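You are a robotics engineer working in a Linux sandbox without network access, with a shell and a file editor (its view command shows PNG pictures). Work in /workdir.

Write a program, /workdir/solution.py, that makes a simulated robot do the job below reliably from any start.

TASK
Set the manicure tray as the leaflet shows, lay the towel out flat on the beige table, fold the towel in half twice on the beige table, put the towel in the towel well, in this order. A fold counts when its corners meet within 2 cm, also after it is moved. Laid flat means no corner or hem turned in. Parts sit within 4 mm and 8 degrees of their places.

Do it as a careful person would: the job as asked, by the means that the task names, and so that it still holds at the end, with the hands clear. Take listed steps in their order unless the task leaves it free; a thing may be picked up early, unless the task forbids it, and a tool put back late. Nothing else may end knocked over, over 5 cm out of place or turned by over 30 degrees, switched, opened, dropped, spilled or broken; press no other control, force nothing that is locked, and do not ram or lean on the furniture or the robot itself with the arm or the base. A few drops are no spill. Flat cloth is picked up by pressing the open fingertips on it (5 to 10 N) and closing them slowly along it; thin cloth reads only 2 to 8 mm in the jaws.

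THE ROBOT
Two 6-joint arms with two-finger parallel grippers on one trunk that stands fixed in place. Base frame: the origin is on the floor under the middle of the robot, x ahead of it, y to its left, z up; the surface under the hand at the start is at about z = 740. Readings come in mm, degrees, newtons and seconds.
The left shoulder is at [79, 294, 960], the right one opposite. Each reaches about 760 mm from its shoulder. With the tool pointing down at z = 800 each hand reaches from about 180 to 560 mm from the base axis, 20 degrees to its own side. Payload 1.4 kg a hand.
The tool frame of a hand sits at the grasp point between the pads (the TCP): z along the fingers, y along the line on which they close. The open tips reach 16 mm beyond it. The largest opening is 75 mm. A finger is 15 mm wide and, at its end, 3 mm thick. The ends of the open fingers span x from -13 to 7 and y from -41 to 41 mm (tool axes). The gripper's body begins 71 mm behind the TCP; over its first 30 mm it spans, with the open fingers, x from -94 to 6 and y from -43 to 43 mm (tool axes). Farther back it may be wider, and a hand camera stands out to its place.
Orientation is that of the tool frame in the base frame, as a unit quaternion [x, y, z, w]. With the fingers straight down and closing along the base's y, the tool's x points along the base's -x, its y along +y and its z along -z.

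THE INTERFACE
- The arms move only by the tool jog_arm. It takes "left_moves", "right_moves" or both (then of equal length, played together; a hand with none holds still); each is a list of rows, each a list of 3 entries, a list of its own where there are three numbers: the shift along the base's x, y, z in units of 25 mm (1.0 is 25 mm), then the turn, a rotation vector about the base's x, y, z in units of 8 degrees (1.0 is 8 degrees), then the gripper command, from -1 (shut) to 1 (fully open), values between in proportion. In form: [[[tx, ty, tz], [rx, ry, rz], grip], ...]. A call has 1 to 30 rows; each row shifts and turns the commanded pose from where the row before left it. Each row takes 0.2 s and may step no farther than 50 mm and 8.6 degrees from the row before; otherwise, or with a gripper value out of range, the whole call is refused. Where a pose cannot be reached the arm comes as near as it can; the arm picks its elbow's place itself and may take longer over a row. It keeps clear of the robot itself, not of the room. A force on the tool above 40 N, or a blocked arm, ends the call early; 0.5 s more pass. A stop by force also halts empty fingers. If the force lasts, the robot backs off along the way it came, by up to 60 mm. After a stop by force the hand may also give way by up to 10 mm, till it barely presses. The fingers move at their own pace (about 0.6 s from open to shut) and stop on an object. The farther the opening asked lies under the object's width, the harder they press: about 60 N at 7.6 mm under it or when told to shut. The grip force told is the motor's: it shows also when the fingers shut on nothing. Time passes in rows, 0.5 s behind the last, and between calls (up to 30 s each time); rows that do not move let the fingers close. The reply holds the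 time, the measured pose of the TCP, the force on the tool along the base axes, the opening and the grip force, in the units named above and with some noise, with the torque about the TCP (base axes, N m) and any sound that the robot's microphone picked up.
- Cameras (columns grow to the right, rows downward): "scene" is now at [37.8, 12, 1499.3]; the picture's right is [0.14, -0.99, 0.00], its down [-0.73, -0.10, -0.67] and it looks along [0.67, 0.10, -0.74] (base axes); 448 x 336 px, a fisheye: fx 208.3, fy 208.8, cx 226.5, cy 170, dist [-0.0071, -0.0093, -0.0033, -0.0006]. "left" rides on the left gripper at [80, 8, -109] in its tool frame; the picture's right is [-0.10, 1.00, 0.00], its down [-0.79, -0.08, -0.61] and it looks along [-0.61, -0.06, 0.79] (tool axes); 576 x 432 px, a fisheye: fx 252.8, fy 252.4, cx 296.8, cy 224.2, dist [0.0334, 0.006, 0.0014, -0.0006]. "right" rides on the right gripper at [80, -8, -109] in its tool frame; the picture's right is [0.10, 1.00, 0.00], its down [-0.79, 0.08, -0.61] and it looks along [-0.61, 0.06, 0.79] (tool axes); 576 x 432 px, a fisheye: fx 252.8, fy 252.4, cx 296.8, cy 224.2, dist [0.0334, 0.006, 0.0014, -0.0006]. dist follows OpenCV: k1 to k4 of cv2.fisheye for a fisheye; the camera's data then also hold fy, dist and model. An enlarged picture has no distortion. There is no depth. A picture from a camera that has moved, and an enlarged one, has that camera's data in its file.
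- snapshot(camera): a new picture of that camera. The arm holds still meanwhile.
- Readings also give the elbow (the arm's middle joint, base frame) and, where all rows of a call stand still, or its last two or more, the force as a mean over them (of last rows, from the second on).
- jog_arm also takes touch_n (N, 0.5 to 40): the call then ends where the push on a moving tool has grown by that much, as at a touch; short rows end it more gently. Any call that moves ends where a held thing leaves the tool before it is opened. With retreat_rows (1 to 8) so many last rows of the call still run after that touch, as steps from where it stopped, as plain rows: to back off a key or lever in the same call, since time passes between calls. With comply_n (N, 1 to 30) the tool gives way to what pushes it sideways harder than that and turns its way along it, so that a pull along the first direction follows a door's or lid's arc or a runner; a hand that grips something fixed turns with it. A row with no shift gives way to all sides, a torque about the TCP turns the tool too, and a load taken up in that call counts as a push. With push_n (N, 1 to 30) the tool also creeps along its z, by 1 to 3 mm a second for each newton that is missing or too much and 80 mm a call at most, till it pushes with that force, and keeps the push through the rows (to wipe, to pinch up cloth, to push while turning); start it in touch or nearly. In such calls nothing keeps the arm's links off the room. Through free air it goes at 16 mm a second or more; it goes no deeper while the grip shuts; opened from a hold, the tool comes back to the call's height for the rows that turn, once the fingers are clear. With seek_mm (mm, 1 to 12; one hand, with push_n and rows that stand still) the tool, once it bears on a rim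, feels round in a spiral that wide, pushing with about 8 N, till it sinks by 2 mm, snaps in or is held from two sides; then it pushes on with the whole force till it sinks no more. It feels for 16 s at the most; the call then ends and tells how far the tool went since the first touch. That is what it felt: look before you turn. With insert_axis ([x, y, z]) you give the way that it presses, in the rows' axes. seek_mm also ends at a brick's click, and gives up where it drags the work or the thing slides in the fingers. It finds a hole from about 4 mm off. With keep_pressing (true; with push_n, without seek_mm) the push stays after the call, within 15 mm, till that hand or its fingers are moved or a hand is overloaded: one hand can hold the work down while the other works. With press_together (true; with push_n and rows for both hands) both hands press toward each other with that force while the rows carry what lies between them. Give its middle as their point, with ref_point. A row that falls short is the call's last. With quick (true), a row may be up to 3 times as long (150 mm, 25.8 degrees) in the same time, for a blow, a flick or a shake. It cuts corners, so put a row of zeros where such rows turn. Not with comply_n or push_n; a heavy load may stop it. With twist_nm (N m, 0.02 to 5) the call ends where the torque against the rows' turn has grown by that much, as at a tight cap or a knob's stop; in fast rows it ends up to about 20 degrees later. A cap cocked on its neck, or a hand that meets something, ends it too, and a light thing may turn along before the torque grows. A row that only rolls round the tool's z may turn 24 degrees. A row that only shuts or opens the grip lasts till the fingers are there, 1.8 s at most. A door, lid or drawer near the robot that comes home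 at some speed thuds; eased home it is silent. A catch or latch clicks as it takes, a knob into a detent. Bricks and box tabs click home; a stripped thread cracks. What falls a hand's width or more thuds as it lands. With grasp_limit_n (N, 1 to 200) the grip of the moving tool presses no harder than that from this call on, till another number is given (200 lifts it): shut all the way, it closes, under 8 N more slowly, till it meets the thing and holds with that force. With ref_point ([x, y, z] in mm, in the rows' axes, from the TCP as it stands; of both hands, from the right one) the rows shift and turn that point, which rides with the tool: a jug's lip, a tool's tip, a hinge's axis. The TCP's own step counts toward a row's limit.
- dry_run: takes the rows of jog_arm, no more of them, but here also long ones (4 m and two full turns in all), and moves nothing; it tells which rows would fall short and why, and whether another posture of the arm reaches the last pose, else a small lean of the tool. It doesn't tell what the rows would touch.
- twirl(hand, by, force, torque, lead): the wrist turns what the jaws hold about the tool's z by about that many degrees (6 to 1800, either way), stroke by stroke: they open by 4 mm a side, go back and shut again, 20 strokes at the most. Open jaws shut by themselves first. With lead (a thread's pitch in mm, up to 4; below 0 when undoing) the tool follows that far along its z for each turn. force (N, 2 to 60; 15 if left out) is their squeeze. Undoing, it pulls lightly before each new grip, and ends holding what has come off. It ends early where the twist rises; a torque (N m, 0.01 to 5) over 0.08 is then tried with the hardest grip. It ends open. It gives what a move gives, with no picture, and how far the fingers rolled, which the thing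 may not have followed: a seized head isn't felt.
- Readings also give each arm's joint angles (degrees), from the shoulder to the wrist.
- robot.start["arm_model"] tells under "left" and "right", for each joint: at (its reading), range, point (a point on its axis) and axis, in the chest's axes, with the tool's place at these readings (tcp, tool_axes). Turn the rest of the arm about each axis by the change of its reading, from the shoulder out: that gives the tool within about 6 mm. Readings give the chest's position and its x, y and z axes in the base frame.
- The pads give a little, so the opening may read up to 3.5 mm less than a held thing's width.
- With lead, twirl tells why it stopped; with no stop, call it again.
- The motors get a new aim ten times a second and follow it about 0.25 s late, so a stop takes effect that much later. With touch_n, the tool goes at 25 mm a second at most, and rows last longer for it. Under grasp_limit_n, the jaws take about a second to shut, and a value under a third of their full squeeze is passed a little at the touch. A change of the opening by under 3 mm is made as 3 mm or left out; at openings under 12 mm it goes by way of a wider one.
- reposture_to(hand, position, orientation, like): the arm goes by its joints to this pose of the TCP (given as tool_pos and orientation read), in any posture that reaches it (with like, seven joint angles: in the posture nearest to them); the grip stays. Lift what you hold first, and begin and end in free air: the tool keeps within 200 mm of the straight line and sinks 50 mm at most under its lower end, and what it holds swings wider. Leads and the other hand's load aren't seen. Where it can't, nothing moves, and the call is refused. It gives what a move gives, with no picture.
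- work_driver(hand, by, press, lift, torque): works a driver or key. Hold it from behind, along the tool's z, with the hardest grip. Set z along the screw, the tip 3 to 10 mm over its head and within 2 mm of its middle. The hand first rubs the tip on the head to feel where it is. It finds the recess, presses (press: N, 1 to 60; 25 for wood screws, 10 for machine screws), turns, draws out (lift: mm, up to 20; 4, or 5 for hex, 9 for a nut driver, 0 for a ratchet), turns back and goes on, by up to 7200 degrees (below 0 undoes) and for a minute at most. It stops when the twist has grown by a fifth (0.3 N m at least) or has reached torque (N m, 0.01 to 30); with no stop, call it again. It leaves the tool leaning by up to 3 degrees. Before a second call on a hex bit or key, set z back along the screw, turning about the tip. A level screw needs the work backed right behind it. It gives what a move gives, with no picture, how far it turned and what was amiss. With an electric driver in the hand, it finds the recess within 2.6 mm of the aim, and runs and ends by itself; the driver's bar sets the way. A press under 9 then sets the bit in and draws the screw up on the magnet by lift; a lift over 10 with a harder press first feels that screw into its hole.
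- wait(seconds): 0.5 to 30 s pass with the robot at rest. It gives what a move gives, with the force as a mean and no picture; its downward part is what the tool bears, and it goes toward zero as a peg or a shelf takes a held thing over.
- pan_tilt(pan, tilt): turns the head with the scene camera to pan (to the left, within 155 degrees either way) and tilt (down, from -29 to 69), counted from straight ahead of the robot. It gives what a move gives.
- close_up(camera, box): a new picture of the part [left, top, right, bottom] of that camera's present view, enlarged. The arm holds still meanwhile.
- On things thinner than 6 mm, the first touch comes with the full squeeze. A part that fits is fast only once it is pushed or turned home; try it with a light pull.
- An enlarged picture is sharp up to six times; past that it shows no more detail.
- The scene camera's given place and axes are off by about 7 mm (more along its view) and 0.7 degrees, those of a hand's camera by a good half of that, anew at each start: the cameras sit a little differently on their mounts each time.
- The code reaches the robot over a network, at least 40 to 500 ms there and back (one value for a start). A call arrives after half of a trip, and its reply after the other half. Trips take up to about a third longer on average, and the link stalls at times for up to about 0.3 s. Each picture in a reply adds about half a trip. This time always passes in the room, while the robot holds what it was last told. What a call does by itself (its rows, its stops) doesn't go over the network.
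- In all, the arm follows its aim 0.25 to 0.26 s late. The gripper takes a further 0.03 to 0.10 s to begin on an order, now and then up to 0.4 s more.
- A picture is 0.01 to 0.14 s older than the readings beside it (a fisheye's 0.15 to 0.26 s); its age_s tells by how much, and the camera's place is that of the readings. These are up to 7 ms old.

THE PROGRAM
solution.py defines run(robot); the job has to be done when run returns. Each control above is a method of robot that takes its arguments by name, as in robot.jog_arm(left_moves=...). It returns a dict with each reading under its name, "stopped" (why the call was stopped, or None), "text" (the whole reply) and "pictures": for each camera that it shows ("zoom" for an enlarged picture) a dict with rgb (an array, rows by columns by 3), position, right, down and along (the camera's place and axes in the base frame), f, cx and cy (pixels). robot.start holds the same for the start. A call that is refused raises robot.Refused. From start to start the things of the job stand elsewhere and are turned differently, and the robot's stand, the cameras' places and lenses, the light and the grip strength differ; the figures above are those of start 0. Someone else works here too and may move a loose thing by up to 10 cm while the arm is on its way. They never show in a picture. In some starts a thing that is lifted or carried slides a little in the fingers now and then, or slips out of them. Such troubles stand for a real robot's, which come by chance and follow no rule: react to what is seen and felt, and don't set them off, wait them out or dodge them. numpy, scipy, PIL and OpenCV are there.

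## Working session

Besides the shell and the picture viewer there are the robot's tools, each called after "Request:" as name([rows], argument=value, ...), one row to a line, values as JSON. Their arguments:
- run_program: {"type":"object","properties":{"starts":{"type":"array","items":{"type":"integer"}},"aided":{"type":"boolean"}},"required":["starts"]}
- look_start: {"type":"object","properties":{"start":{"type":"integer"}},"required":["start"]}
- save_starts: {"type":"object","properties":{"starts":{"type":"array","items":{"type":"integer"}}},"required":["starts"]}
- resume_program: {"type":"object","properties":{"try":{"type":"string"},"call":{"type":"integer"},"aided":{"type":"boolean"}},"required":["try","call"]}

Start 0 reads:
time_s: 0.0
left_tool_pos: [335.1, 209.3, 962.6]
left_orientation: [0.006, 1.0, 0.002, 0.0]
left_contact_force: [0.6, 0.9, -0.6]
left_wrist_torque: [0.0, -0.03, -0.04]
left_opening: 75.0
left_gripper_force: 0.2
left_joint angles: [16.0, 13.1, 0.0, 93.9, 73.0, 90.2, 15.3]
left_elbow: [136.8, 278.0, 1217.0]
right_tool_pos: [278.0, -442.5, 1020.7]
right_orientation: [0.009, 1.0, -0.007, -0.003]
right_contact_force: [0.4, -0.3, 0.3]
right_wrist_torque: [-0.01, 0.0, -0.01]
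right_opening: 75.0
right_gripper_force: 0.0
right_joint angles: [-28.1, 6.4, 0.0, 88.7, 84.9, 90.9, -27.2]
right_elbow: [103.1, -322.9, 1222.1]
chest position: [-0.1, -0.0, 960.0]
chest axes: [[1.0, -0.0004, 0.0], [0.0004, 1.0, 0.0], [0.0, 0.0, 1.0]]
head pan, tilt: [8.2, 47.6]
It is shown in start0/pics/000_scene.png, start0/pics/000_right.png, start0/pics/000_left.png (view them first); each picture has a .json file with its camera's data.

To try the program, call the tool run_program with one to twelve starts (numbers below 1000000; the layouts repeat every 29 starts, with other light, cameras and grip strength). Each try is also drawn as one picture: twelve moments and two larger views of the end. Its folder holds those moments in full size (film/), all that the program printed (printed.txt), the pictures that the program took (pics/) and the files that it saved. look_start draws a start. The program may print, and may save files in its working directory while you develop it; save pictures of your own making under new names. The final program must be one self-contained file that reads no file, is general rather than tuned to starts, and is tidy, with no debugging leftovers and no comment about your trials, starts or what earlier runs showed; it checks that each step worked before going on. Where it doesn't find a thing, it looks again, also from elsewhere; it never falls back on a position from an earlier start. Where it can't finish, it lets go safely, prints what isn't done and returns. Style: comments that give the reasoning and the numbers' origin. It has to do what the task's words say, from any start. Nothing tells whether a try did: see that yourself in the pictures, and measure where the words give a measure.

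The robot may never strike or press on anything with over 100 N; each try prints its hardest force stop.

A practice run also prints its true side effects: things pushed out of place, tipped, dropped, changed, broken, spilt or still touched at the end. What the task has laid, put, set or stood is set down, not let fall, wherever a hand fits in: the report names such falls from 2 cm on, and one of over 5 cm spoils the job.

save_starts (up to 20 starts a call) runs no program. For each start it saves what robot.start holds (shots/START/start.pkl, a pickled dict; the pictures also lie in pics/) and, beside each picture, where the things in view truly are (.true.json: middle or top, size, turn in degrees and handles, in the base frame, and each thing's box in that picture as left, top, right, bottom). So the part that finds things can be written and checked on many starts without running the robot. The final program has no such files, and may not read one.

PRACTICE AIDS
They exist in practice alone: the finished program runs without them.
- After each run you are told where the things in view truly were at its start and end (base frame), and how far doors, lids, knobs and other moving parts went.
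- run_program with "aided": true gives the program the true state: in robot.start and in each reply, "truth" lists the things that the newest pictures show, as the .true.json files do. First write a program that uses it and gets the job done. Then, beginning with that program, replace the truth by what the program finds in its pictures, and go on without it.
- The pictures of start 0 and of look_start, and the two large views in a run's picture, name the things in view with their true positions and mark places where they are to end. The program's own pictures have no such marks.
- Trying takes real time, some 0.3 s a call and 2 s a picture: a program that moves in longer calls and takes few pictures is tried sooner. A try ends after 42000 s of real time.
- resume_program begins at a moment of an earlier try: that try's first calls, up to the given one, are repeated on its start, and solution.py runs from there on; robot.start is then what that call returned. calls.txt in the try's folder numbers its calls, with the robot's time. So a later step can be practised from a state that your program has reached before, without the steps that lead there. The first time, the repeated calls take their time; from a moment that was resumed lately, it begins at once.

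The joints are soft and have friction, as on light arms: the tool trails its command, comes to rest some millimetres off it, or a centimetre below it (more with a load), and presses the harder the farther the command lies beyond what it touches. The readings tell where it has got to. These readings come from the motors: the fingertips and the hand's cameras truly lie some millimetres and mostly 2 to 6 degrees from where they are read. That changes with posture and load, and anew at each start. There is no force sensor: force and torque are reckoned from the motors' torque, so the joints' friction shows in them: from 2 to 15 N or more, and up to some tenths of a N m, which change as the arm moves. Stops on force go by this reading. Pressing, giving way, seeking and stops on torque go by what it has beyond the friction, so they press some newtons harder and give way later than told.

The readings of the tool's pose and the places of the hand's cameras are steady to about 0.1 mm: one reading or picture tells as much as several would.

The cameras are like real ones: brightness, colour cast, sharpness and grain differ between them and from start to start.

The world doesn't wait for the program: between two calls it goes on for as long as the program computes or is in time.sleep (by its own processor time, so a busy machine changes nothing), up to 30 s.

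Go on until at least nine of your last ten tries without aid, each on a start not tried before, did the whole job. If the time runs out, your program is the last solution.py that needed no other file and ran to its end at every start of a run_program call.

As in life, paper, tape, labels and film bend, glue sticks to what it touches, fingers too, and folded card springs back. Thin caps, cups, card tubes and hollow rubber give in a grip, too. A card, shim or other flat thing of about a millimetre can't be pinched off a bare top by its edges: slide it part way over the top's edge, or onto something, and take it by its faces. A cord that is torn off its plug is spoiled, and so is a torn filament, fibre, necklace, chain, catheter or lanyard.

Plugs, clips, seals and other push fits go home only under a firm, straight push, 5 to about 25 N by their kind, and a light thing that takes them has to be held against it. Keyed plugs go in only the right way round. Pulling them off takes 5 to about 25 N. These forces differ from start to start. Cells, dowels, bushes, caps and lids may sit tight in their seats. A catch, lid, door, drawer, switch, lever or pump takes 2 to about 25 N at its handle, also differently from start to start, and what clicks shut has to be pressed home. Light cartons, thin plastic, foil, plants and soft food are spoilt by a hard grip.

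```bash
cd /workdir; ls -laR . | head -50; cat start0/pics/*.json; nproc; python3 -c "import cv2, scipy, numpy; print(cv2.__version__, scipy.__version__, numpy.__version__)"
```

```text
.:
total 16
drwxr-xr-x  4 agent agent 4096 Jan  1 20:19 .
drwxr-xr-x 22 root  root  4096 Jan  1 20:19 ..
drwxr-xr-x  2 agent agent 4096 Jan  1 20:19 pics
drwxr-xr-x  3 agent agent 4096 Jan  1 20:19 start0

./pics:
total 8
drwxr-xr-x 2 agent agent 4096 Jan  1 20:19 .
drwxr-xr-x 4 agent agent 4096 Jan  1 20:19 ..

./start0:
total 12
drwxr-xr-x 3 agent agent 4096 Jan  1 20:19 .
drwxr-xr-x 4 agent agent 4096 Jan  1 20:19 ..
drwxr-xr-x 2 agent agent 4096 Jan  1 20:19 pics

./start0/pics:
total 924
drwxr-xr-x 2 agent agent   4096 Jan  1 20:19 .
drwxr-xr-x 3 agent agent   4096 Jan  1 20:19 ..
-rw-r--r-- 1 agent agent    271 Jan  1  1970 000_left.json
-rw-r--r-- 1 agent agent 344583 Jan  1  1970 000_left.png
-rw-r--r-- 1 agent agent    272 Jan  1  1970 000_right.json
-rw-r--r-- 1 agent agent 338246 Jan  1  1970 000_right.png
-rw-r--r-- 1 agent agent    272 Jan  1  1970 000_scene.json
-rw-r--r-- 1 agent agent 234854 Jan  1  1970 000_scene.png
{"position": [255.5, 219.2, 1071.6], "right": [0.1105, 0.9938, 0.0022], "down": [0.7849, -0.0886, 0.6132], "along": [0.6097, -0.066, -0.7899], "f": 252.8, "cx": 296.8, "cy": 224.2, "fy": 252.4, "dist": [0.0334, 0.006, 0.0014, -0.0006], "model": "fisheye", "age_s": 0.243}{"position": [198.1, -448.7, 1132.1], "right": [-0.0802, 0.9966, -0.0149], "down": [0.792, 0.0729, 0.6062], "along": [0.6052, 0.0369, -0.7952], "f": 252.8, "cx": 296.8, "cy": 224.2, "fy": 252.4, "dist": [0.0334, 0.006, 0.0014, -0.0006], "model": "fisheye", "age_s": 0.254}{"position": [37.8, 12.0, 1499.3], "right": [0.1421, -0.9898, 0.0], "down": [-0.7314, -0.105, -0.6738], "along": [0.6669, 0.0958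, -0.7389], "f": 208.3, "cx": 226.5, "cy": 170.0, "fy": 208.8, "dist": [-0.0071, -0.0093, -0.0033, -0.0006], "model": "fisheye", "age_s": 0.156}2
4.12.0 1.16.1 2.3.5
```

View /workdir/start0/pics/000_scene.png

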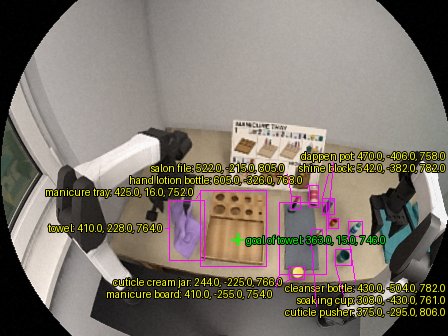

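View /workdir/start0/pics/000_right.png

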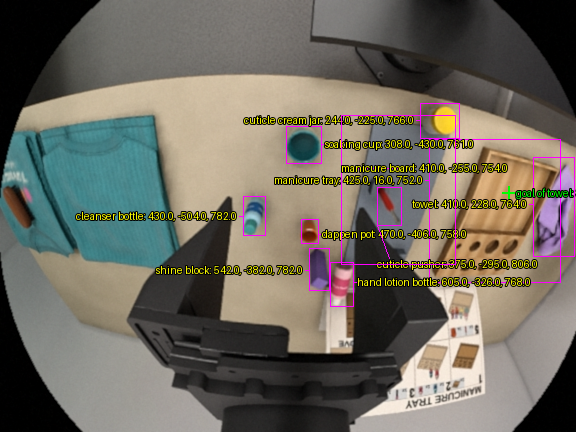

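View /workdir/start0/pics/000_left.png

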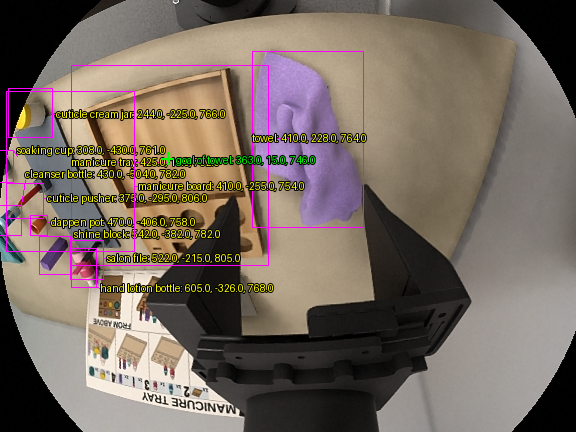

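Request:
save_starts(starts=[0,1,2,3,4,5,6,7,8,9,10,11,12,13,14,15,16,17,18,19])

```text
shots/0: start.pkl, pics/000_scene.true.json, pics/000_right.true.json, pics/000_left.true.json
shots/1: start.pkl, pics/000_scene.true.json, pics/000_right.true.json, pics/000_left.true.json
shots/2: start.pkl, pics/000_scene.true.json, pics/000_right.true.json, pics/000_left.true.json
shots/3: start.pkl, pics/000_scene.true.json, pics/000_right.true.json, pics/000_left.true.json
shots/4: start.pkl, pics/000_scene.true.json, pics/000_right.true.json, pics/000_left.true.json
shots/5: start.pkl, pics/000_scene.true.json, pics/000_right.true.json, pics/000_left.true.json
shots/6: start.pkl, pics/000_scene.true.json, pics/000_right.true.json, pics/000_left.true.json
shots/7: start.pkl, pics/000_scene.true.json, pics/000_right.true.json, pics/000_left.true.json
shots/8: start.pkl, pics/000_scene.true.json, pics/000_right.true.json, pics/000_left.true.json
shots/9: start.pkl, pics/000_scene.true.json, pics/000_right.true.json, pics/000_left.true.json
shots/10: start.pkl, pics/000_scene.true.json, pics/000_right.true.json, pics/000_left.true.json
shots/11: start.pkl, pics/000_scene.true.json, pics/000_right.true.json, pics/000_left.true.json
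shots/12: start.pkl, pics/000_scene.true.json, pics/000_right.true.json, pics/000_left.true.json
shots/13: start.pkl, pics/000_scene.true.json, pics/000_right.true.json, pics/000_left.true.json
shots/14: start.pkl, pics/000_scene.true.json, pics/000_right.true.json, pics/000_left.true.json
shots/15: start.pkl, pics/000_scene.true.json, pics/000_right.true.json, pics/000_left.true.json
shots/16: start.pkl, pics/000_scene.true.json, pics/000_right.true.json, pics/000_left.true.json
shots/17: start.pkl, pics/000_scene.true.json, pics/000_right.true.json, pics/000_left.true.json
shots/18: start.pkl, pics/000_scene.true.json, pics/000_right.true.json, pics/000_left.true.json
shots/19: start.pkl, pics/000_scene.true.json, pics/000_right.true.json, pics/000_left.true.json
```

Request:
look_start(start=1)

```text
time_s: 0.0
left_tool_pos: [302.8, 138.1, 985.6]
left_orientation: [0.006, 1.0, -0.004, -0.002]
left_contact_force: [0.4, 0.5, -0.3]
left_wrist_torque: [-0.01, 0.0, 0.04]
left_opening: 75.0
left_gripper_force: 0.0
left_joint angles: [29.3, 12.5, 0.0, 89.4, 78.0, 89.6, 28.7]
left_elbow: [127.0, 262.0, 1218.0]
right_tool_pos: [256.3, -471.1, 961.7]
right_orientation: [0.007, 1.0, 0.004, -0.011]
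right_contact_force: [0.0, -0.2, 0.7]
right_wrist_torque: [0.0, -0.02, -0.03]
right_opening: 75.0
right_gripper_force: 0.0
right_joint angles: [-35.3, 6.5, 0.0, 102.2, 72.7, 90.4, -34.5]
right_elbow: [100.9, -328.7, 1222.0]
chest position: [-0.1, 0.0, 960.1]
chest axes: [[1.0, -0.0004, 0.0], [0.0004, 1.0, 0.0], [0.0, 0.0, 1.0]]
head pan, tilt: [-0.5, 63.1]
pictures: runs/002_start1/pics/000_scene.png, runs/002_start1/pics/000_right.png, runs/002_start1/pics/000_left.png
```

```bash
cd /workdir; ls shots/0 shots/0/pics; cat shots/0/pics/000_scene.true.json; echo; python3 -c "
import pickle
d=pickle.load(open('shots/0/start.pkl','rb'))
for k,v in d.items():
    if k!='pictures': print(k, repr(v)[:3000])
for k,v in d['pictures'].items(): print(k,{a:(b if a!='rgb' else b.shape) for a,b in v.items()})
"
```

```text
shots/0:
pics
start.pkl

shots/0/pics:
000_left.json
000_left.png
000_left.true.json
000_right.json
000_right.png
000_right.true.json
000_scene.json
000_scene.png
000_scene.true.json
{"time_s": 0.0, "things": [{"name": "manicure tray", "centre": [425.0, 16.0, 752.0], "size": [230.0, 310.0, 24.0], "yaw": -89.0, "tilt": 0, "foot_top_z": [740.0, 764.0], "box": [200, 190, 266, 266]}, {"name": "hand lotion bottle", "centre": [605.0, -326.0, 768.0], "size": [36.0, 36.0, 99.0], "yaw": -117.0, "tilt": 76, "foot_top_z": [733.0, 804.0], "box": [309, 185, 318, 207]}, {"name": "cleanser bottle", "centre": [430.0, -504.0, 782.0], "size": [30.0, 30.0, 84.0], "yaw": 74.0, "tilt": 0, "foot_top_z": [740.0, 824.0], "box": [348, 221, 362, 236]}, {"name": "shine block", "centre": [542.0, -382.0, 782.0], "size": [25.0, 25.0, 85.0], "yaw": 152.0, "tilt": 0, "foot_top_z": [740.0, 825.0], "box": [322, 198, 334, 214]}, {"name": "salon file", "centre": [522.0, -215.0, 805.0], "size": [16.0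, 4.0, 110.0], "yaw": -90.0, "tilt": 3, "foot_top_z": [750.0, 860.0], "box": [291, 196, 300, 209]}, {"name": "soaking cup", "centre": [308.0, -430.0, 761.0], "size": [49.0, 47.0, 42.0], "yaw": -95.0, "tilt": 0, "foot_top_z": [740.0, 782.0], "box": [335, 249, 351, 265]}, {"name": "cuticle cream jar", "centre": [244.0, -225.0, 766.0], "size": [42.0, 42.0, 44.0], "yaw": -176.0, "tilt": 17, "foot_top_z": [739.0, 794.0], "box": [289, 266, 304, 279]}, {"name": "dappen pot", "centre": [470.0, -406.0, 758.0], "size": [31.0, 29.0, 36.0], "yaw": 161.0, "tilt": 0, "foot_top_z": [740.0, 776.0], "box": [328, 218, 338, 228]}, {"name": "cuticle pusher", "centre": [375.0, -295.0, 806.0], "size": [12.0, 12.0, 112.0], "yaw": -90.0, "tilt": 0, "foot_top_z": [750.0, 862.0], "box": [311, 229, 322, 243]}, {"name": "towel", "centre": [410.0, 228.0, 764.0], "corners": [[269.0, 170.0, 749.0], [489.0, 209.0, 785.0], [500.0, 294.0, 744.0], [254.0, 177.0, 750.0]], "top_z": 810.0, "own_corners": [[500.0, 294.0, 744.0], [417.0, 238.0, 743.0], [254.0, 177.0, 750.0], [454.0, 303.0, 762.0]], "lies_open": 0.28, "box": [169, 200, 204, 260]}, {"name": "beige table", "top": [627.0, -390.0, 740.0], "size": [1830.0, 825.0], "yaw": -90.0}, {"name": "towel well", "top": [363.0, 15.0, 746.0], "size": [218.0, 174.0], "yaw": -89.0}, {"name": "manicure board", "centre": [410.0, -255.0, 754.0], "size": [140.0, 300.0, 28.0], "yaw": -90.0, "tilt": 0, "foot_top_z": [740.0, 768.0], "box": [279, 202, 326, 274]}]}
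stopped None
text 'time_s: 0.0\nleft_tool_pos: [335.1, 209.3, 962.6]\nleft_orientation: [0.006, 1.0, 0.002, 0.0]\nleft_contact_force: [0.6, 0.9, -0.6]\nleft_wrist_torque: [0.0, -0.03, -0.04]\nleft_opening: 75.0\nleft_gripper_force: 0.2\nleft_joint angles: [16.0, 13.1, 0.0, 93.9, 73.0, 90.2, 15.3]\nleft_elbow: [136.8, 278.0, 1217.0]\nright_tool_pos: [278.0, -442.5, 1020.7]\nright_orientation: [0.009, 1.0, -0.007, -0.003]\nright_contact_force: [0.4, -0.3, 0.3]\nright_wrist_torque: [-0.01, 0.0, -0.01]\nright_opening: 75.0\nright_gripper_force: 0.0\nright_joint angles: [-28.1, 6.4, 0.0, 88.7, 84.9, 90.9, -27.2]\nright_elbow: [103.1, -322.9, 1222.1]\nchest position: [-0.1, -0.0, 960.0]\nchest axes: [[1.0, -0.0004, 0.0], [0.0004, 1.0, 0.0], [0.0, 0.0, 1.0]]\nhead pan, tilt: [8.2, 47.6]'
time_s 0.0
left_tool_pos [335.1, 209.3, 962.6]
left_orientation [0.006, 1.0, 0.002, 0.0]
left_contact_force [0.6, 0.9, -0.6]
left_wrist_torque [0.0, -0.03, -0.04]
left_opening 75.0
left_gripper_force 0.2
left_joint angles [16.0, 13.1, 0.0, 93.9, 73.0, 90.2, 15.3]
left_elbow [136.8, 278.0, 1217.0]
right_tool_pos [278.0, -442.5, 1020.7]
right_orientation [0.009, 1.0, -0.007, -0.003]
right_contact_force [0.4, -0.3, 0.3]
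right_wrist_torque [-0.01, 0.0, -0.01]
right_opening 75.0
right_gripper_force 0.0
right_joint angles [-28.1, 6.4, 0.0, 88.7, 84.9, 90.9, -27.2]
right_elbow [103.1, -322.9, 1222.1]
chest position [-0.1, -0.0, 960.0]
chest axes [[1.0, -0.0004, 0.0], [0.0004, 1.0, 0.0], [0.0, 0.0, 1.0]]
head pan, tilt [8.2, 47.6]
arm_model {'left': {'at': [16.04, 13.14, 0.0, 93.89, 72.98, 90.2, 15.34], 'range': [[-148.0, 173.0], [-88.0, 118.0], [0.0, 0.0], [2.0, 175.0], [-88.0, 88.0], [2.0, 178.0], [-118.0, 118.0]], 'point': [[60.0, 300.0, -40.9], [79.2, 294.5, 0.0], [79.2, 294.5, 0.0], [136.9, 277.9, 257.1], [378.9, 208.3, 242.7], [416.9, 197.4, 168.7], [379.0, 208.4, 133.4]], 'axis': [[0.0, 0.0, -1.0], [0.2763, 0.9611, 0.0], [0.0, 0.0, 0.0], [0.2763, 0.9611, 0.0], [0.2763, 0.9611, 0.0], [0.9611, -0.2763, -0.0001], [-0.0009, -0.0034, 1.0]], 'slides': [False, False, False, False, False, False, False], 'tcp': [335.1, 209.4, 2.4], 'tool_axes': [[-0.9999, 0.0122, -0.0008], [0.0122, 0.9999, 0.0034], [0.0009, 0.0034, -1.0]]}, 'right': {'at': [-28.13, 6.35, 0.0, 88.67, 84.94, 90.91, -27.2], 'range': [[-148.0, 173.0], [-88.0, 118.0], [0.0, 0.0], [2.0, 175.0], [-88.0, 88.0], [2.0, 178.0], [-118.0, 118.0]], 'point': [[60.0, -300.0, -40.9], [77.6, -309.4, 0.0], [77.6, -309.4, 0.0], [103.4, -323.2, 262.4], [323.3, -440.7, 300.7], [358.2, -459.4, 226.7], [323.1, -441.3, 191.4]], 'axis': [[0.0, 0.0, 1.0], [0.4714, 0.8819, 0.0], [0.0, 0.0, 0.0], [0.4714, 0.8819, 0.0], [0.4714, 0.8819, 0.0], [-0.8819, 0.4714, -0.0007], [-0.0069, -0.0143, -0.9999]], 'slides': [False, False, False, False, False, False, False], 'tcp': [278.2, -442.4, 60.7], 'tool_axes': [[-0.9998, 0.0163, 0.0066], [0.0162, 0.9998, -0.0144], [-0.0069, -0.0143, -0.9999]]}}
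scene {'position': array([  37.8,   12. , 1499.3]), 'right': array([ 0.1421, -0.9898,  0.    ]), 'down': array([-0.7314, -0.105 , -0.6738]), 'along': array([ 0.6669,  0.0958, -0.7389]), 'f': 208.3, 'cx': 226.5, 'cy': 170.0, 'fy': 208.8, 'dist': array([-0.0071, -0.0093, -0.0033, -0.0006]), 'model': 'fisheye', 'age_s': 0.156, 'rgb': (336, 448, 3)}
right {'position': array([ 198.1, -448.7, 1132.1]), 'right': array([-0.0802,  0.9966, -0.0149]), 'down': array([0.792 , 0.0729, 0.6062]), 'along': array([ 0.6052,  0.0369, -0.7952]), 'f': 252.8, 'cx': 296.8, 'cy': 224.2, 'fy': 252.4, 'dist': array([ 0.0334,  0.006 ,  0.0014, -0.0006]), 'model': 'fisheye', 'age_s': 0.254, 'rgb': (432, 576, 3)}
left {'position': array([ 255.5,  219.2, 1071.6]), 'right': array([0.1105, 0.9938, 0.0022]), 'down': array([ 0.7849, -0.0886,  0.6132]), 'along': array([ 0.6097, -0.066 , -0.7899]), 'f': 252.8, 'cx': 296.8, 'cy': 224.2, 'fy': 252.4, 'dist': array([ 0.0334,  0.006 ,  0.0014, -0.0006]), 'model': 'fisheye', 'age_s': 0.243, 'rgb': (432, 576, 3)}
```

Request:
save_starts(starts=[20,21,22,23,24,25,26,27,28,29,30,31])

```text
shots/20: start.pkl, pics/000_scene.true.json, pics/000_right.true.json, pics/000_left.true.json
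shots/21: start.pkl, pics/000_scene.true.json, pics/000_right.true.json, pics/000_left.true.json
shots/22: start.pkl, pics/000_scene.true.json, pics/000_right.true.json, pics/000_left.true.json
shots/23: start.pkl, pics/000_scene.true.json, pics/000_right.true.json, pics/000_left.true.json
shots/24: start.pkl, pics/000_scene.true.json, pics/000_right.true.json, pics/000_left.true.json
shots/25: start.pkl, pics/000_scene.true.json, pics/000_right.true.json, pics/000_left.true.json
shots/26: start.pkl, pics/000_scene.true.json, pics/000_right.true.json, pics/000_left.true.json
shots/27: start.pkl, pics/000_scene.true.json, pics/000_right.true.json, pics/000_left.true.json
shots/28: start.pkl, pics/000_scene.true.json, pics/000_right.true.json, pics/000_left.true.json
shots/29: start.pkl, pics/000_scene.true.json, pics/000_right.true.json, pics/000_left.true.json
shots/30: start.pkl, pics/000_scene.true.json, pics/000_right.true.json, pics/000_left.true.json
shots/31: start.pkl, pics/000_scene.true.json, pics/000_right.true.json, pics/000_left.true.json
```

```bash
cd /workdir; mkdir -p tools v; cat > tools/ls.py <<'E'
import json,sys
for s in range(32):
    th={}
    for c in ['scene','left','right']:
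        for t in json.load(open(f'shots/{s}/pics/000_{c}.true.json'))['things']:
            th[t['name']]=t
    print('---',s)
    for n,t in sorted(th.items()):
        print('  ',n,{k:v for k,v in t.items() if k not in('name','box','corners')})
E
python3 tools/ls.py | sed -e "s/\.0//g" -e "s/'//g" > v/all.txt; head -130 v/all.txt
python3 -c "
from PIL import Image
for g in range(4):
    W=Image.new('RGB',(448*3,336*3))
    for i in range(9):
        s=g*9+i
        if s<32: W.paste(Image.open(f'shots/{s}/pics/000_scene.png'),(448*(i%3),336*(i//3)))
    W.save(f'v/scenes{g}.png')
"
```

```text
--- 0
   beige table {top: [627, -390, 740], size: [1830, 825], yaw: -90}
   cleanser bottle {centre: [430, -504, 782], size: [30, 30, 84], yaw: 74, tilt: 0, foot_top_z: [740, 824]}
   cuticle cream jar {centre: [244, -225, 766], size: [42, 42, 44], yaw: -176, tilt: 17, foot_top_z: [739, 794]}
   cuticle pusher {centre: [375, -295, 806], size: [12, 12, 112], yaw: -90, tilt: 0, foot_top_z: [750, 862]}
   dappen pot {centre: [470, -406, 758], size: [31, 29, 36], yaw: 161, tilt: 0, foot_top_z: [740, 776]}
   hand lotion bottle {centre: [605, -326, 768], size: [36, 36, 99], yaw: -117, tilt: 76, foot_top_z: [733, 804]}
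   manicure board {centre: [410, -255, 754], size: [140, 300, 28], yaw: -90, tilt: 0, foot_top_z: [740, 768]}
   manicure tray {centre: [425, 16, 752], size: [230, 310, 24], yaw: -89, tilt: 0, foot_top_z: [740, 764]}
   salon file {centre: [522, -215, 805], size: [16, 4, 110], yaw: -90, tilt: 3, foot_top_z: [750, 860]}
   shine block {centre: [542, -382, 782], size: [25, 25, 85], yaw: 152, tilt: 0, foot_top_z: [740, 825]}
   soaking cup {centre: [308, -430, 761], size: [49, 47, 42], yaw: -95, tilt: 0, foot_top_z: [740, 782]}
   towel {centre: [410, 228, 764], top_z: 810, own_corners: [[500, 294, 744], [417, 238, 743], [254, 177, 750], [454, 303, 762]], lies_open: 0.28}
   towel well {top: [363, 15, 746], size: [218, 174], yaw: -89}
--- 1
   beige table {top: [627, -440, 740], size: [1830, 825], yaw: -90}
   cleanser bottle {centre: [348, -471, 782], size: [30, 30, 84], yaw: -127, tilt: 0, foot_top_z: [740, 824]}
   cuticle cream jar {centre: [515, -491, 762], size: [42, 42, 44], yaw: 22, tilt: 0, foot_top_z: [740, 784]}
   cuticle pusher {centre: [379, -332, 806], size: [12, 12, 112], yaw: -88, tilt: 0, foot_top_z: [750, 862]}
   dappen pot {centre: [458, -296, 766], size: [31, 29, 36], yaw: -3, tilt: 0, foot_top_z: [748, 784]}
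   hand lotion bottle {centre: [468, -427, 758], size: [36, 36, 99], yaw: 4, tilt: 90, foot_top_z: [737, 778]}
   manicure board {centre: [413, -290, 754], size: [140, 300, 28], yaw: -88, tilt: 0, foot_top_z: [740, 768]}
   manicure tray {centre: [385, -49, 752], size: [230, 310, 24], yaw: -91, tilt: 0, foot_top_z: [740, 764]}
   salon file {centre: [524, -246, 805], size: [16, 4, 110], yaw: -88, tilt: 2, foot_top_z: [750, 860]}
   shine block {centre: [304, -408, 782], size: [25, 25, 85], yaw: -79, tilt: 0, foot_top_z: [740, 825]}
   soaking cup {centre: [529, -316, 769], size: [49, 47, 42], yaw: 127, tilt: 0, foot_top_z: [748, 790]}
   towel {centre: [475, 195, 764], top_z: 808, own_corners: [[572, 256, 744], [485, 208, 743], [319, 156, 749], [517, 267, 763]], lies_open: 0.25}
   towel well {top: [324, -47, 746], size: [218, 174], yaw: -91}
--- 2
   beige table {top: [577, -490, 740], size: [1830, 825], yaw: -90}
   cleanser bottle {centre: [382, -529, 782], size: [30, 30, 84], yaw: 90, tilt: 0, foot_top_z: [740, 824]}
   cuticle cream jar {centre: [536, -460, 762], size: [42, 42, 44], yaw: -140, tilt: 0, foot_top_z: [740, 784]}
   cuticle pusher {centre: [319, -385, 806], size: [12, 12, 112], yaw: -89, tilt: 0, foot_top_z: [750, 862]}
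   dappen pot {centre: [444, -489, 758], size: [31, 29, 36], yaw: -60, tilt: 0, foot_top_z: [740, 776]}
   hand lotion bottle {centre: [490, -350, 797], size: [36, 36, 99], yaw: 58, tilt: 0, foot_top_z: [748, 847]}
   manicure board {centre: [354, -344, 754], size: [140, 300, 28], yaw: -89, tilt: 0, foot_top_z: [740, 768]}
   manicure tray {centre: [395, -58, 752], size: [230, 310, 24], yaw: -5, tilt: 0, foot_top_z: [740, 764]}
   salon file {centre: [466, -303, 805], size: [16, 4, 110], yaw: -89, tilt: 2, foot_top_z: [750, 860]}
   shine block {centre: [285, -410, 790], size: [25, 25, 85], yaw: -176, tilt: 0, foot_top_z: [748, 833]}
   soaking cup {centre: [197, -516, 761], size: [49, 47, 42], yaw: 81, tilt: 0, foot_top_z: [740, 782]}
   towel {centre: [360, 171, 764], top_z: 811, own_corners: [[473, 206, 745], [372, 177, 743], [197, 188, 755], [425, 215, 757]], lies_open: 0.28}
   towel well {top: [390, -120, 746], size: [218, 174], yaw: -5}
--- 3
   beige table {top: [677, -440, 740], size: [1830, 825], yaw: -90}
   cleanser bottle {centre: [356, -348, 790], size: [30, 30, 84], yaw: -85, tilt: 0, foot_top_z: [748, 832]}
   cuticle cream jar {centre: [588, -424, 762], size: [42, 42, 44], yaw: 129, tilt: 0, foot_top_z: [740, 784]}
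   cuticle pusher {centre: [425, -345, 806], size: [12, 12, 112], yaw: -90, tilt: 0, foot_top_z: [750, 862]}
   dappen pot {centre: [270, -370, 754], size: [31, 29, 36], yaw: 82, tilt: 89, foot_top_z: [735, 774]}
   hand lotion bottle {centre: [423, -278, 797], size: [36, 36, 99], yaw: 151, tilt: 0, foot_top_z: [748, 847]}
   manicure board {centre: [460, -305, 754], size: [140, 300, 28], yaw: -90, tilt: 0, foot_top_z: [740, 768]}
   manicure tray {centre: [488, -43, 752], size: [230, 310, 24], yaw: -84, tilt: 0, foot_top_z: [740, 764]}
   salon file {centre: [573, -265, 805], size: [16, 4, 110], yaw: -90, tilt: 2, foot_top_z: [750, 860]}
   shine block {centre: [517, -322, 790], size: [25, 25, 85], yaw: -95, tilt: 0, foot_top_z: [748, 833]}
   soaking cup {centre: [524, -560, 761], size: [49, 47, 42], yaw: -2, tilt: 0, foot_top_z: [740, 782]}
   towel {centre: [472, 150, 766], top_z: 814, own_corners: [[540, 233, 743], [466, 158, 743], [331, 70, 764], [493, 233, 763]], lies_open: 0.26}
   towel well {top: [427, -49, 746], size: [218, 174], yaw: -84}
--- 4
   beige table {top: [627, -390, 740], size: [1830, 825], yaw: -90}
   cleanser bottle {centre: [594, -242, 782], size: [30, 30, 84], yaw: 164, tilt: 0, foot_top_z: [740, 824]}
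   cuticle cream jar {centre: [233, -214, 762], size: [42, 42, 44], yaw: 139, tilt: 0, foot_top_z: [740, 784]}
   cuticle pusher {centre: [375, -295, 806], size: [12, 12, 112], yaw: -90, tilt: 0, foot_top_z: [750, 862]}
   dappen pot {centre: [445, -460, 758], size: [31, 29, 36], yaw: -32, tilt: 0, foot_top_z: [740, 776]}
   hand lotion bottle {centre: [451, -221, 797], size: [36, 36, 99], yaw: -139, tilt: 0, foot_top_z: [748, 847]}
   manicure board {centre: [410, -255, 754], size: [140, 300, 28], yaw: -90, tilt: 0, foot_top_z: [740, 768]}
   manicure tray {centre: [420, 2, 752], size: [230, 310, 24], yaw: 10, tilt: 0, foot_top_z: [740, 764]}
   salon file {centre: [523, -215, 805], size: [16, 4, 110], yaw: -90, tilt: 2, foot_top_z: [750, 860]}
   shine block {centre: [661, -406, 782], size: [25, 25, 85], yaw: 22, tilt: 0, foot_top_z: [740, 825]}
   soaking cup {centre: [275, -407, 761], size: [49, 47, 42], yaw: 89, tilt: 0, foot_top_z: [740, 782]}
   towel {centre: [439, 218, 766], top_z: 813, own_corners: [[526, 285, 743], [445, 223, 743], [290, 164, 743], [474, 290, 749]], lies_open: 0.25}
   towel well {top: [431, -59, 746], size: [218, 174], yaw: 10}
--- 5
   beige table {top: [627, -490, 740], size: [1830, 825], yaw: -90}
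   cleanser bottle {centre: [351, -320, 790], size: [30, 30, 84], yaw: 54, tilt: 0, foot_top_z: [748, 832]}
   cuticle cream jar {centre: [403, -465, 760], size: [42, 42, 44], yaw: 0, tilt: 88, foot_top_z: [732, 789]}
   cuticle pusher {centre: [357, -392, 806], size: [12, 12, 112], yaw: -90, tilt: 0, foot_top_z: [750, 862]}
   dappen pot {centre: [583, -477, 758], size: [31, 29, 36], yaw: -157, tilt: 0, foot_top_z: [740, 776]}
   hand lotion bottle {centre: [599, -324, 789], size: [36, 36, 99], yaw: -165, tilt: 0, foot_top_z: [740, 839]}
   manicure board {centre: [392, -352, 754], size: [140, 300, 28], yaw: -90, tilt: 0, foot_top_z: [740, 768]}
   manicure tray {centre: [424, -66, 752], size: [230, 310, 24], yaw: 158, tilt: 0, foot_top_z: [740, 764]}
   salon file {centre: [505, -312, 805], size: [16, 4, 110], yaw: -90, tilt: 2, foot_top_z: [750, 860]}
   shine block {centre: [454, -308, 790], size: [25, 25, 85], yaw: 57, tilt: 0, foot_top_z: [748, 833]}
   soaking cup {centre: [295, -590, 761], size: [49, 47, 42], yaw: 169, tilt: 0, foot_top_z: [740, 782]}
   towel {centre: [467, 153, 764], top_z: 809, own_corners: [[565, 207, 745], [471, 163, 743], [314, 137, 744], [520, 223, 757]], lies_open: 0.25}
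   towel well {top: [447, -9, 746], size: [218, 174], yaw: 158}
--- 6
   beige table {top: [628, -390, 740], size: [1830, 825], yaw: -90}
   cleanser bottle {centre: [562, -380, 782], size: [30, 30, 84], yaw: -133, tilt: 0, foot_top_z: [740, 824]}
   cuticle cream jar {centre: [233, -209, 762], size: [42, 42, 44], yaw: 113, tilt: 0, foot_top_z: [740, 784]}
   cuticle pusher {centre: [375, -295, 806], size: [12, 12, 112], yaw: -90, tilt: 0, foot_top_z: [750, 862]}
   dappen pot {centre: [447, -245, 766], size: [31, 29, 36], yaw: -103, tilt: 0, foot_top_z: [748, 784]}
   hand lotion bottle {centre: [304, -271, 797], size: [36, 36, 99], yaw: 25, tilt: 0, foot_top_z: [748, 847]}
   manicure board {centre: [410, -255, 754], size: [140, 300, 28], yaw: -90, tilt: 0, foot_top_z: [740, 768]}
   manicure tray {centre: [431, 30, 752], size: [230, 310, 24], yaw: 102, tilt: 0, foot_top_z: [740, 764]}
   salon file {centre: [523, -215, 805], size: [16, 4, 110], yaw: -90, tilt: 2, foot_top_z: [750, 860]}
   shine block {centre: [380, -383, 782], size: [25, 25, 85], yaw: 25, tilt: 0, foot_top_z: [740, 825]}
   soaking cup {centre: [451, -374, 761], size: [49, 47, 42], yaw: -165, tilt: 0, foot_top_z: [740, 782]}
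   towel {centre: [398, 211, 764], top_z: 810, own_corners: [[484, 286, 744], [406, 224, 743], [254, 142, 747], [420, 285, 755]], lies_open: 0.23}
   towel well {top: [492, 42, 746], size: [218, 174], yaw: 102}
--- 7
   beige table {top: [627, -390, 740], size: [1830, 825], yaw: -90}
   cleanser bottle {centre: [388, -378, 755], size: [30, 30, 84], yaw: 1, tilt: 90, foot_top_z: [735, 775]}
   cuticle cream jar {centre: [461, -367, 762], size: [42, 42, 44], yaw: -144, tilt: 0, foot_top_z: [740, 784]}
   cuticle pusher {centre: [375, -295, 806], size: [12, 12, 112], yaw: -90, tilt: 0, foot_top_z: [750, 862]}
   dappen pot {centre: [293, -261, 766], size: [31, 29, 36], yaw: -168, tilt: 0, foot_top_z: [748, 784]}
   hand lotion bottle {centre: [531, -418, 789], size: [36, 36, 99], yaw: 126, tilt: 0, foot_top_z: [740, 839]}
   manicure board {centre: [410, -255, 754], size: [140, 300, 28], yaw: -90, tilt: 0, foot_top_z: [740, 768]}
   manicure tray {centre: [424, 35, 752], size: [230, 310, 24], yaw: -157, tilt: 0, foot_top_z: [740, 764]}
   salon file {centre: [523, -215, 805], size: [16, 4, 110], yaw: -90, tilt: 2, foot_top_z: [750, 860]}
   shine block {centre: [341, -256, 790], size: [25, 25, 85], yaw: 56, tilt: 0, foot_top_z: [748, 833]}
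   soaking cup {centre: [272, -341, 766], size: [49, 47, 42], yaw: -170, tilt: 15, foot_top_z: [738, 793]}
   towel {centre: [515, 238, 768], top_z: 811, own_corners: [[599, 310, 744], [519, 248, 743], [372, 165, 763], [547, 315, 751]], lies_open: 0.23}
   towel well {top: [400, 92, 746], size: [218, 174], yaw: -157}
--- 8
   beige table {top: [627, -490, 740], size: [1830, 825], yaw: -90}
   cleanser bottle {centre: [243, -297, 782], size: [30, 30, 84], yaw: -88, tilt: 0, foot_top_z: [740, 824]}
   cuticle cream jar {centre: [300, -313, 770], size: [42, 42, 44], yaw: -90, tilt: 0, foot_top_z: [748, 792]}
   cuticle pusher {centre: [375, -395, 806], size: [12, 12, 112], yaw: -90, tilt: 0, foot_top_z: [750, 862]}
   dappen pot {centre: [595, -360, 758], size: [31, 29, 36], yaw: -163, tilt: 0, foot_top_z: [740, 776]}
   hand lotion bottle {centre: [365, -559, 789], size: [36, 36, 99], yaw: -25, tilt: 0, foot_top_z: [740, 839]}
   manicure board {centre: [410, -355, 754], size: [140, 300, 28], yaw: -90, tilt: 0, foot_top_z: [740, 768]}
   manicure tray {centre: [437, -94, 752], size: [230, 310, 24], yaw: -85, tilt: 0, foot_top_z: [740, 764]}
   salon file {centre: [523, -315, 805], size: [16, 4, 110], yaw: -90, tilt: 2, foot_top_z: [750, 860]}
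   shine block {centre: [412, -479, 782], size: [25, 25, 85], yaw: 83, tilt: 0, foot_top_z: [740, 825]}
   soaking cup {centre: [249, -414, 767], size: [49, 47, 42], yaw: -48, tilt: 19, foot_top_z: [736, 797]}
   towel {centre: [478, 97, 763], top_z: 803, own_corners: [[582, 144, 746], [491, 105, 742], [312, 89, 752], [537, 157, 776]], lies_open: 0.26}
   towel well {top: [375, -99, 746], size: [218, 174], yaw: -85}
--- 9
   beige table {top: [677, -440, 740], size: [1830, 825], yaw: -90}
   cleanser bottle {centre: [347, -363, 790], size: [30, 30, 84], yaw: -162, tilt: 0, foot_top_z: [748, 832]}
   cuticle cream jar {centre: [285, -341, 762], size: [42, 42, 44], yaw: 178, tilt: 0, foot_top_z: [740, 784]}
```

View /workdir/v/scenes0.png

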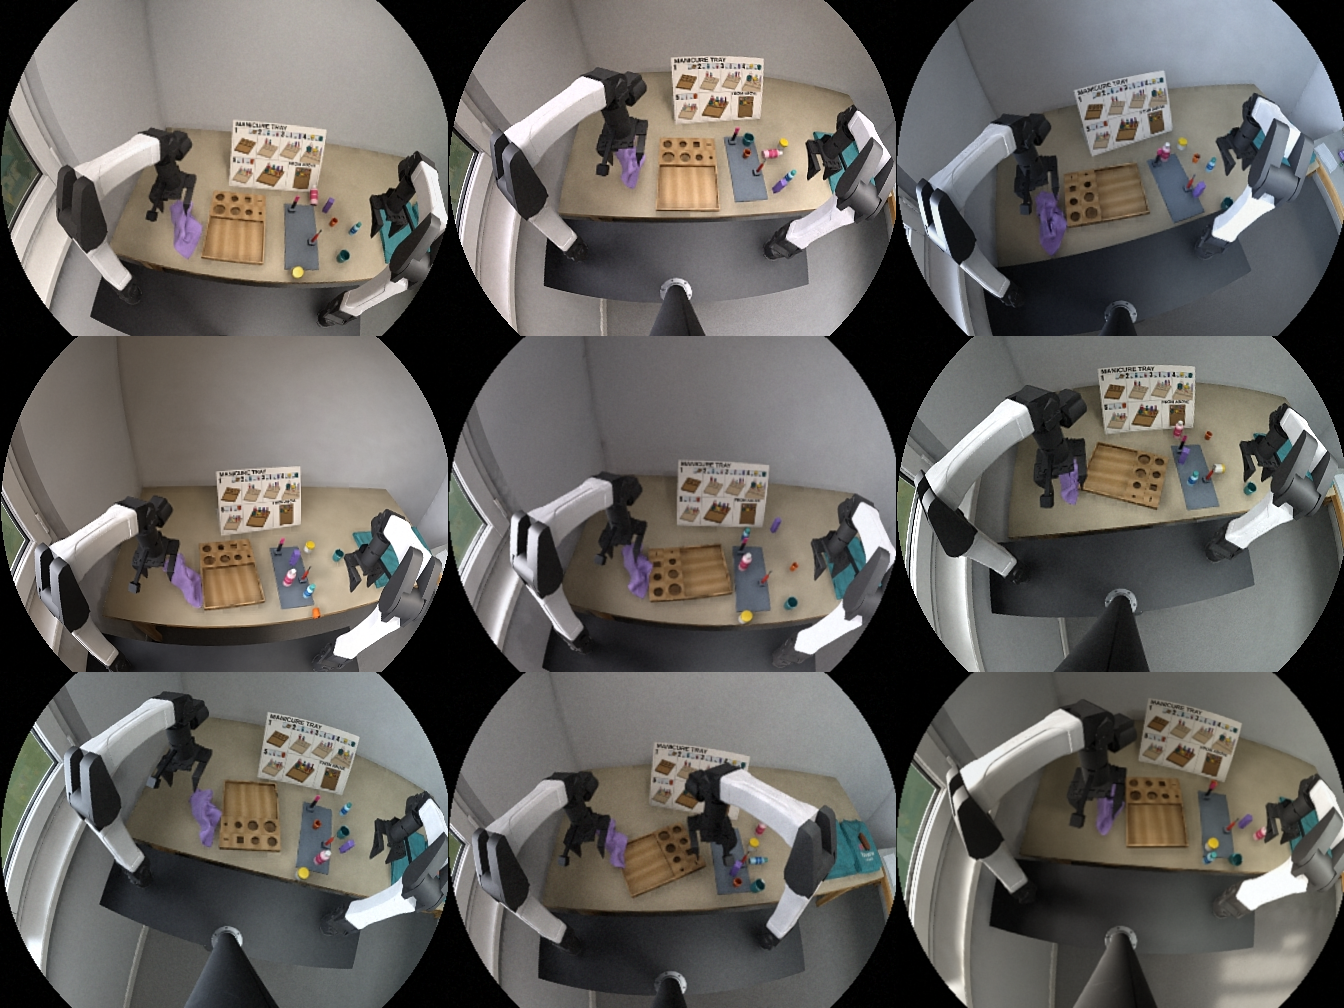

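```bash
cd /workdir; grep -v -e 'towel well' -e 'cuticle pusher' -e 'salon file' v/all.txt | awk '/---/{s=$2} /tilt/{ if ($0 !~ /tilt: 0,/) print s, $0}' | sed 's/size: \[[^]]*\],//'; grep -e '---' -e 'manicure tray' -e 'towel {' -e 'table' -e board v/all.txt | sed 's/size: \[[^]]*\],//; s/tilt.*//; s/top_z.*//' | tr -d '\n' | sed 's/---/\n/g; s/  */ /g'
cat > solution.py <<'E'
import numpy as np
from PIL import Image
def run(robot):
    r = robot.pan_tilt(pan=0, tilt=50)
    r = robot.snapshot(camera='scene')
    print(r['text'])
    p = r['pictures']['scene']
    for box in ([170,60,290,150],[170,90,245,146],[230,90,305,146],[170,125,245,181],[230,125,305,181],[170,170,290,260],[250,170,370,260],[120,170,240,260]):
        r = robot.close_up(camera='scene', box=box)
        print(r['text'], {k:v for k,v in r['pictures']['zoom'].items() if k!='rgb'}, r['pictures']['zoom']['rgb'].shape)
E
```

```text
0    cuticle cream jar {centre: [244, -225, 766],  yaw: -176, tilt: 17, foot_top_z: [739, 794]}
0    hand lotion bottle {centre: [605, -326, 768],  yaw: -117, tilt: 76, foot_top_z: [733, 804]}
1    hand lotion bottle {centre: [468, -427, 758],  yaw: 4, tilt: 90, foot_top_z: [737, 778]}
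3    dappen pot {centre: [270, -370, 754],  yaw: 82, tilt: 89, foot_top_z: [735, 774]}
5    cuticle cream jar {centre: [403, -465, 760],  yaw: 0, tilt: 88, foot_top_z: [732, 789]}
7    cleanser bottle {centre: [388, -378, 755],  yaw: 1, tilt: 90, foot_top_z: [735, 775]}
7    soaking cup {centre: [272, -341, 766],  yaw: -170, tilt: 15, foot_top_z: [738, 793]}
8    soaking cup {centre: [249, -414, 767],  yaw: -48, tilt: 19, foot_top_z: [736, 797]}
9    soaking cup {centre: [456, -415, 765],  yaw: 100, tilt: 13, foot_top_z: [738, 792]}
10    cleanser bottle {centre: [578, -263, 755],  yaw: -74, tilt: 90, foot_top_z: [738, 772]}
10    cuticle cream jar {centre: [556, -364, 767],  yaw: -107, tilt: 19, foot_top_z: [737, 796]}
10    soaking cup {centre: [285, -442, 766],  yaw: 34, tilt: 14, foot_top_z: [737, 794]}
13    cuticle cream jar {centre: [293, -311, 766],  yaw: -96, tilt: 16, foot_top_z: [739, 794]}
15    soaking cup {centre: [290, -340, 765],  yaw: 88, tilt: 13, foot_top_z: [739, 791]}
16    cleanser bottle {centre: [592, -247, 755],  yaw: -90, tilt: 90, foot_top_z: [738, 772]}
20    shine block {centre: [578, -254, 752],  yaw: -91, tilt: 90, foot_top_z: [740, 765]}
23    cleanser bottle {centre: [474, -248, 767],  yaw: 3, tilt: 71, foot_top_z: [737, 797]}
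25    shine block {centre: [528, -445, 752],  yaw: 0, tilt: 90, foot_top_z: [740, 765]}
27    cleanser bottle {centre: [662, -239, 773],  yaw: 134, tilt: 60, foot_top_z: [734, 812]}
29    cuticle cream jar {centre: [244, -225, 766],  yaw: -176, tilt: 17, foot_top_z: [739, 794]}
29    hand lotion bottle {centre: [605, -326, 768],  yaw: -117, tilt: 76, foot_top_z: [733, 804]}
30    hand lotion bottle {centre: [468, -427, 758],  yaw: 4, tilt: 90, foot_top_z: [737, 778]}

 0 beige table {top: [627, -390, 740], yaw: -90} manicure board {centre: [410, -255, 754], yaw: -90, manicure tray {centre: [425, 16, 752], yaw: -89, towel {centre: [410, 228, 764], 
 1 beige table {top: [627, -440, 740], yaw: -90} manicure board {centre: [413, -290, 754], yaw: -88, manicure tray {centre: [385, -49, 752], yaw: -91, towel {centre: [475, 195, 764], 
 2 beige table {top: [577, -490, 740], yaw: -90} manicure board {centre: [354, -344, 754], yaw: -89, manicure tray {centre: [395, -58, 752], yaw: -5, towel {centre: [360, 171, 764], 
 3 beige table {top: [677, -440, 740], yaw: -90} manicure board {centre: [460, -305, 754], yaw: -90, manicure tray {centre: [488, -43, 752], yaw: -84, towel {centre: [472, 150, 766], 
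 4 beige table {top: [627, -390, 740], yaw: -90} manicure board {centre: [410, -255, 754], yaw: -90, manicure tray {centre: [420, 2, 752], yaw: 10, towel {centre: [439, 218, 766], 
 5 beige table {top: [627, -490, 740], yaw: -90} manicure board {centre: [392, -352, 754], yaw: -90, manicure tray {centre: [424, -66, 752], yaw: 158, towel {centre: [467, 153, 764], 
 6 beige table {top: [628, -390, 740], yaw: -90} manicure board {centre: [410, -255, 754], yaw: -90, manicure tray {centre: [431, 30, 752], yaw: 102, towel {centre: [398, 211, 764], 
 7 beige table {top: [627, -390, 740], yaw: -90} manicure board {centre: [410, -255, 754], yaw: -90, manicure tray {centre: [424, 35, 752], yaw: -157, towel {centre: [515, 238, 768], 
 8 beige table {top: [627, -490, 740], yaw: -90} manicure board {centre: [410, -355, 754], yaw: -90, manicure tray {centre: [437, -94, 752], yaw: -85, towel {centre: [478, 97, 763], 
 9 beige table {top: [677, -440, 740], yaw: -90} manicure board {centre: [482, -325, 754], yaw: -90, manicure tray {centre: [417, -14, 752], yaw: -173, towel {centre: [457, 222, 764], 
 10 beige table {top: [627, -490, 740], yaw: -90} manicure board {centre: [388, -342, 754], yaw: -83, manicure tray {centre: [421, -88, 752], yaw: -79, towel {centre: [487, 195, 761], 
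 11 beige table {top: [627, -390, 740], yaw: -90} manicure board {centre: [410, -255, 754], yaw: -90, manicure tray {centre: [427, 31, 752], yaw: 169, towel {centre: [410, 258, 764], 
 12 beige table {top: [577, -440, 740], yaw: -90} manicure board {centre: [360, -305, 754], yaw: -90, manicure tray {centre: [358, -25, 752], yaw: -49, towel {centre: [441, 224, 764], 
 13 beige table {top: [677, -490, 740], yaw: -90} manicure board {centre: [460, -355, 754], yaw: -90, manicure tray {centre: [429, -88, 752], yaw: 179, towel {centre: [480, 211, 762], 
 14 beige table {top: [577, -440, 740], yaw: -90} manicure board {centre: [365, -300, 754], yaw: -92, manicure tray {centre: [397, 20, 752], yaw: -97, towel {centre: [345, 233, 763], 
 15 beige table {top: [677, -440, 740], yaw: -90} manicure board {centre: [460, -305, 754], yaw: -90, manicure tray {centre: [456, -40, 752], yaw: -102, towel {centre: [457, 189, 764], 
 16 beige table {top: [627, -390, 740], yaw: -90} manicure board {centre: [400, -251, 754], yaw: -90, manicure tray {centre: [414, -6, 752], yaw: -79, towel {centre: [384, 307, 763], 
 17 beige table {top: [677, -390, 740], yaw: -90} manicure board {centre: [460, -255, 754], yaw: -90, manicure tray {centre: [458, -15, 752], yaw: -104, towel {centre: [447, 195, 766], 
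 18 beige table {top: [627, -490, 740], yaw: -90} manicure board {centre: [410, -355, 754], yaw: -90, manicure tray {centre: [425, -77, 752], yaw: -103, towel {centre: [462, 127, 763], 
 19 beige table {top: [627, -390, 740], yaw: -90} manicure board {centre: [410, -255, 754], yaw: -90, manicure tray {centre: [430, -27, 752], yaw: -97, towel {centre: [460, 303, 762], 
 20 beige table {top: [577, -440, 740], yaw: -90} manicure board {centre: [365, -296, 754], yaw: -93, manicure tray {centre: [403, -81, 752], yaw: -90, towel {centre: [388, 264, 763], 
 21 beige table {top: [628, -390, 740], yaw: -90} manicure board {centre: [405, -250, 754], yaw: -90, manicure tray {centre: [425, 67, 752], yaw: 172, towel {centre: [467, 304, 763], 
 22 beige table {top: [627, -390, 740], yaw: -90} manicure board {centre: [410, -255, 754], yaw: -90, manicure tray {centre: [429, 1, 752], yaw: -78, towel {centre: [407, 314, 763], 
 23 beige table {top: [627, -490, 740], yaw: -90} manicure board {centre: [410, -355, 754], yaw: -90, manicure tray {centre: [447, -110, 752], yaw: 94, towel {centre: [467, 146, 762], 
 24 beige table {top: [628, -390, 740], yaw: -90} manicure board {centre: [410, -255, 754], yaw: -90, manicure tray {centre: [421, -14, 752], yaw: -96, towel {centre: [411, 250, 764], 
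 25 beige table {top: [678, -440, 740], yaw: -90} manicure board {centre: [460, -305, 754], yaw: -90, manicure tray {centre: [508, -10, 752], yaw: -1, towel {centre: [517, 248, 763], 
 26 beige table {top: [627, -390, 740], yaw: -90} manicure board {centre: [410, -255, 754], yaw: -90, manicure tray {centre: [434, -7, 752], yaw: -80, towel {centre: [428, 185, 763], 
 27 beige table {top: [677, -340, 740], yaw: -90} manicure board {centre: [460, -205, 754], yaw: -90, manicure tray {centre: [474, 87, 752], yaw: 167, towel {centre: [535, 285, 766], 
 28 beige table {top: [577, -440, 740], yaw: -90} manicure board {centre: [359, -298, 754], yaw: -90, manicure tray {centre: [366, -61, 752], yaw: -75, towel {centre: [373, 169, 765], 
 29 beige table {top: [627, -390, 740], yaw: -90} manicure board {centre: [410, -255, 754], yaw: -90, manicure tray {centre: [425, 16, 752], yaw: -89, towel {centre: [410, 228, 764], 
 30 beige table {top: [627, -440, 740], yaw: -90} manicure board {centre: [413, -290, 754], yaw: -88, manicure tray {centre: [385, -49, 752], yaw: -91, towel {centre: [475, 195, 764], 
 31 beige table {top: [577, -490, 740], yaw: -90} manicure board {centre: [354, -344, 754], yaw: -89, manicure tray {centre: [395, -58, 752], yaw: -5, towel {centre: [360, 171, 764], 
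```

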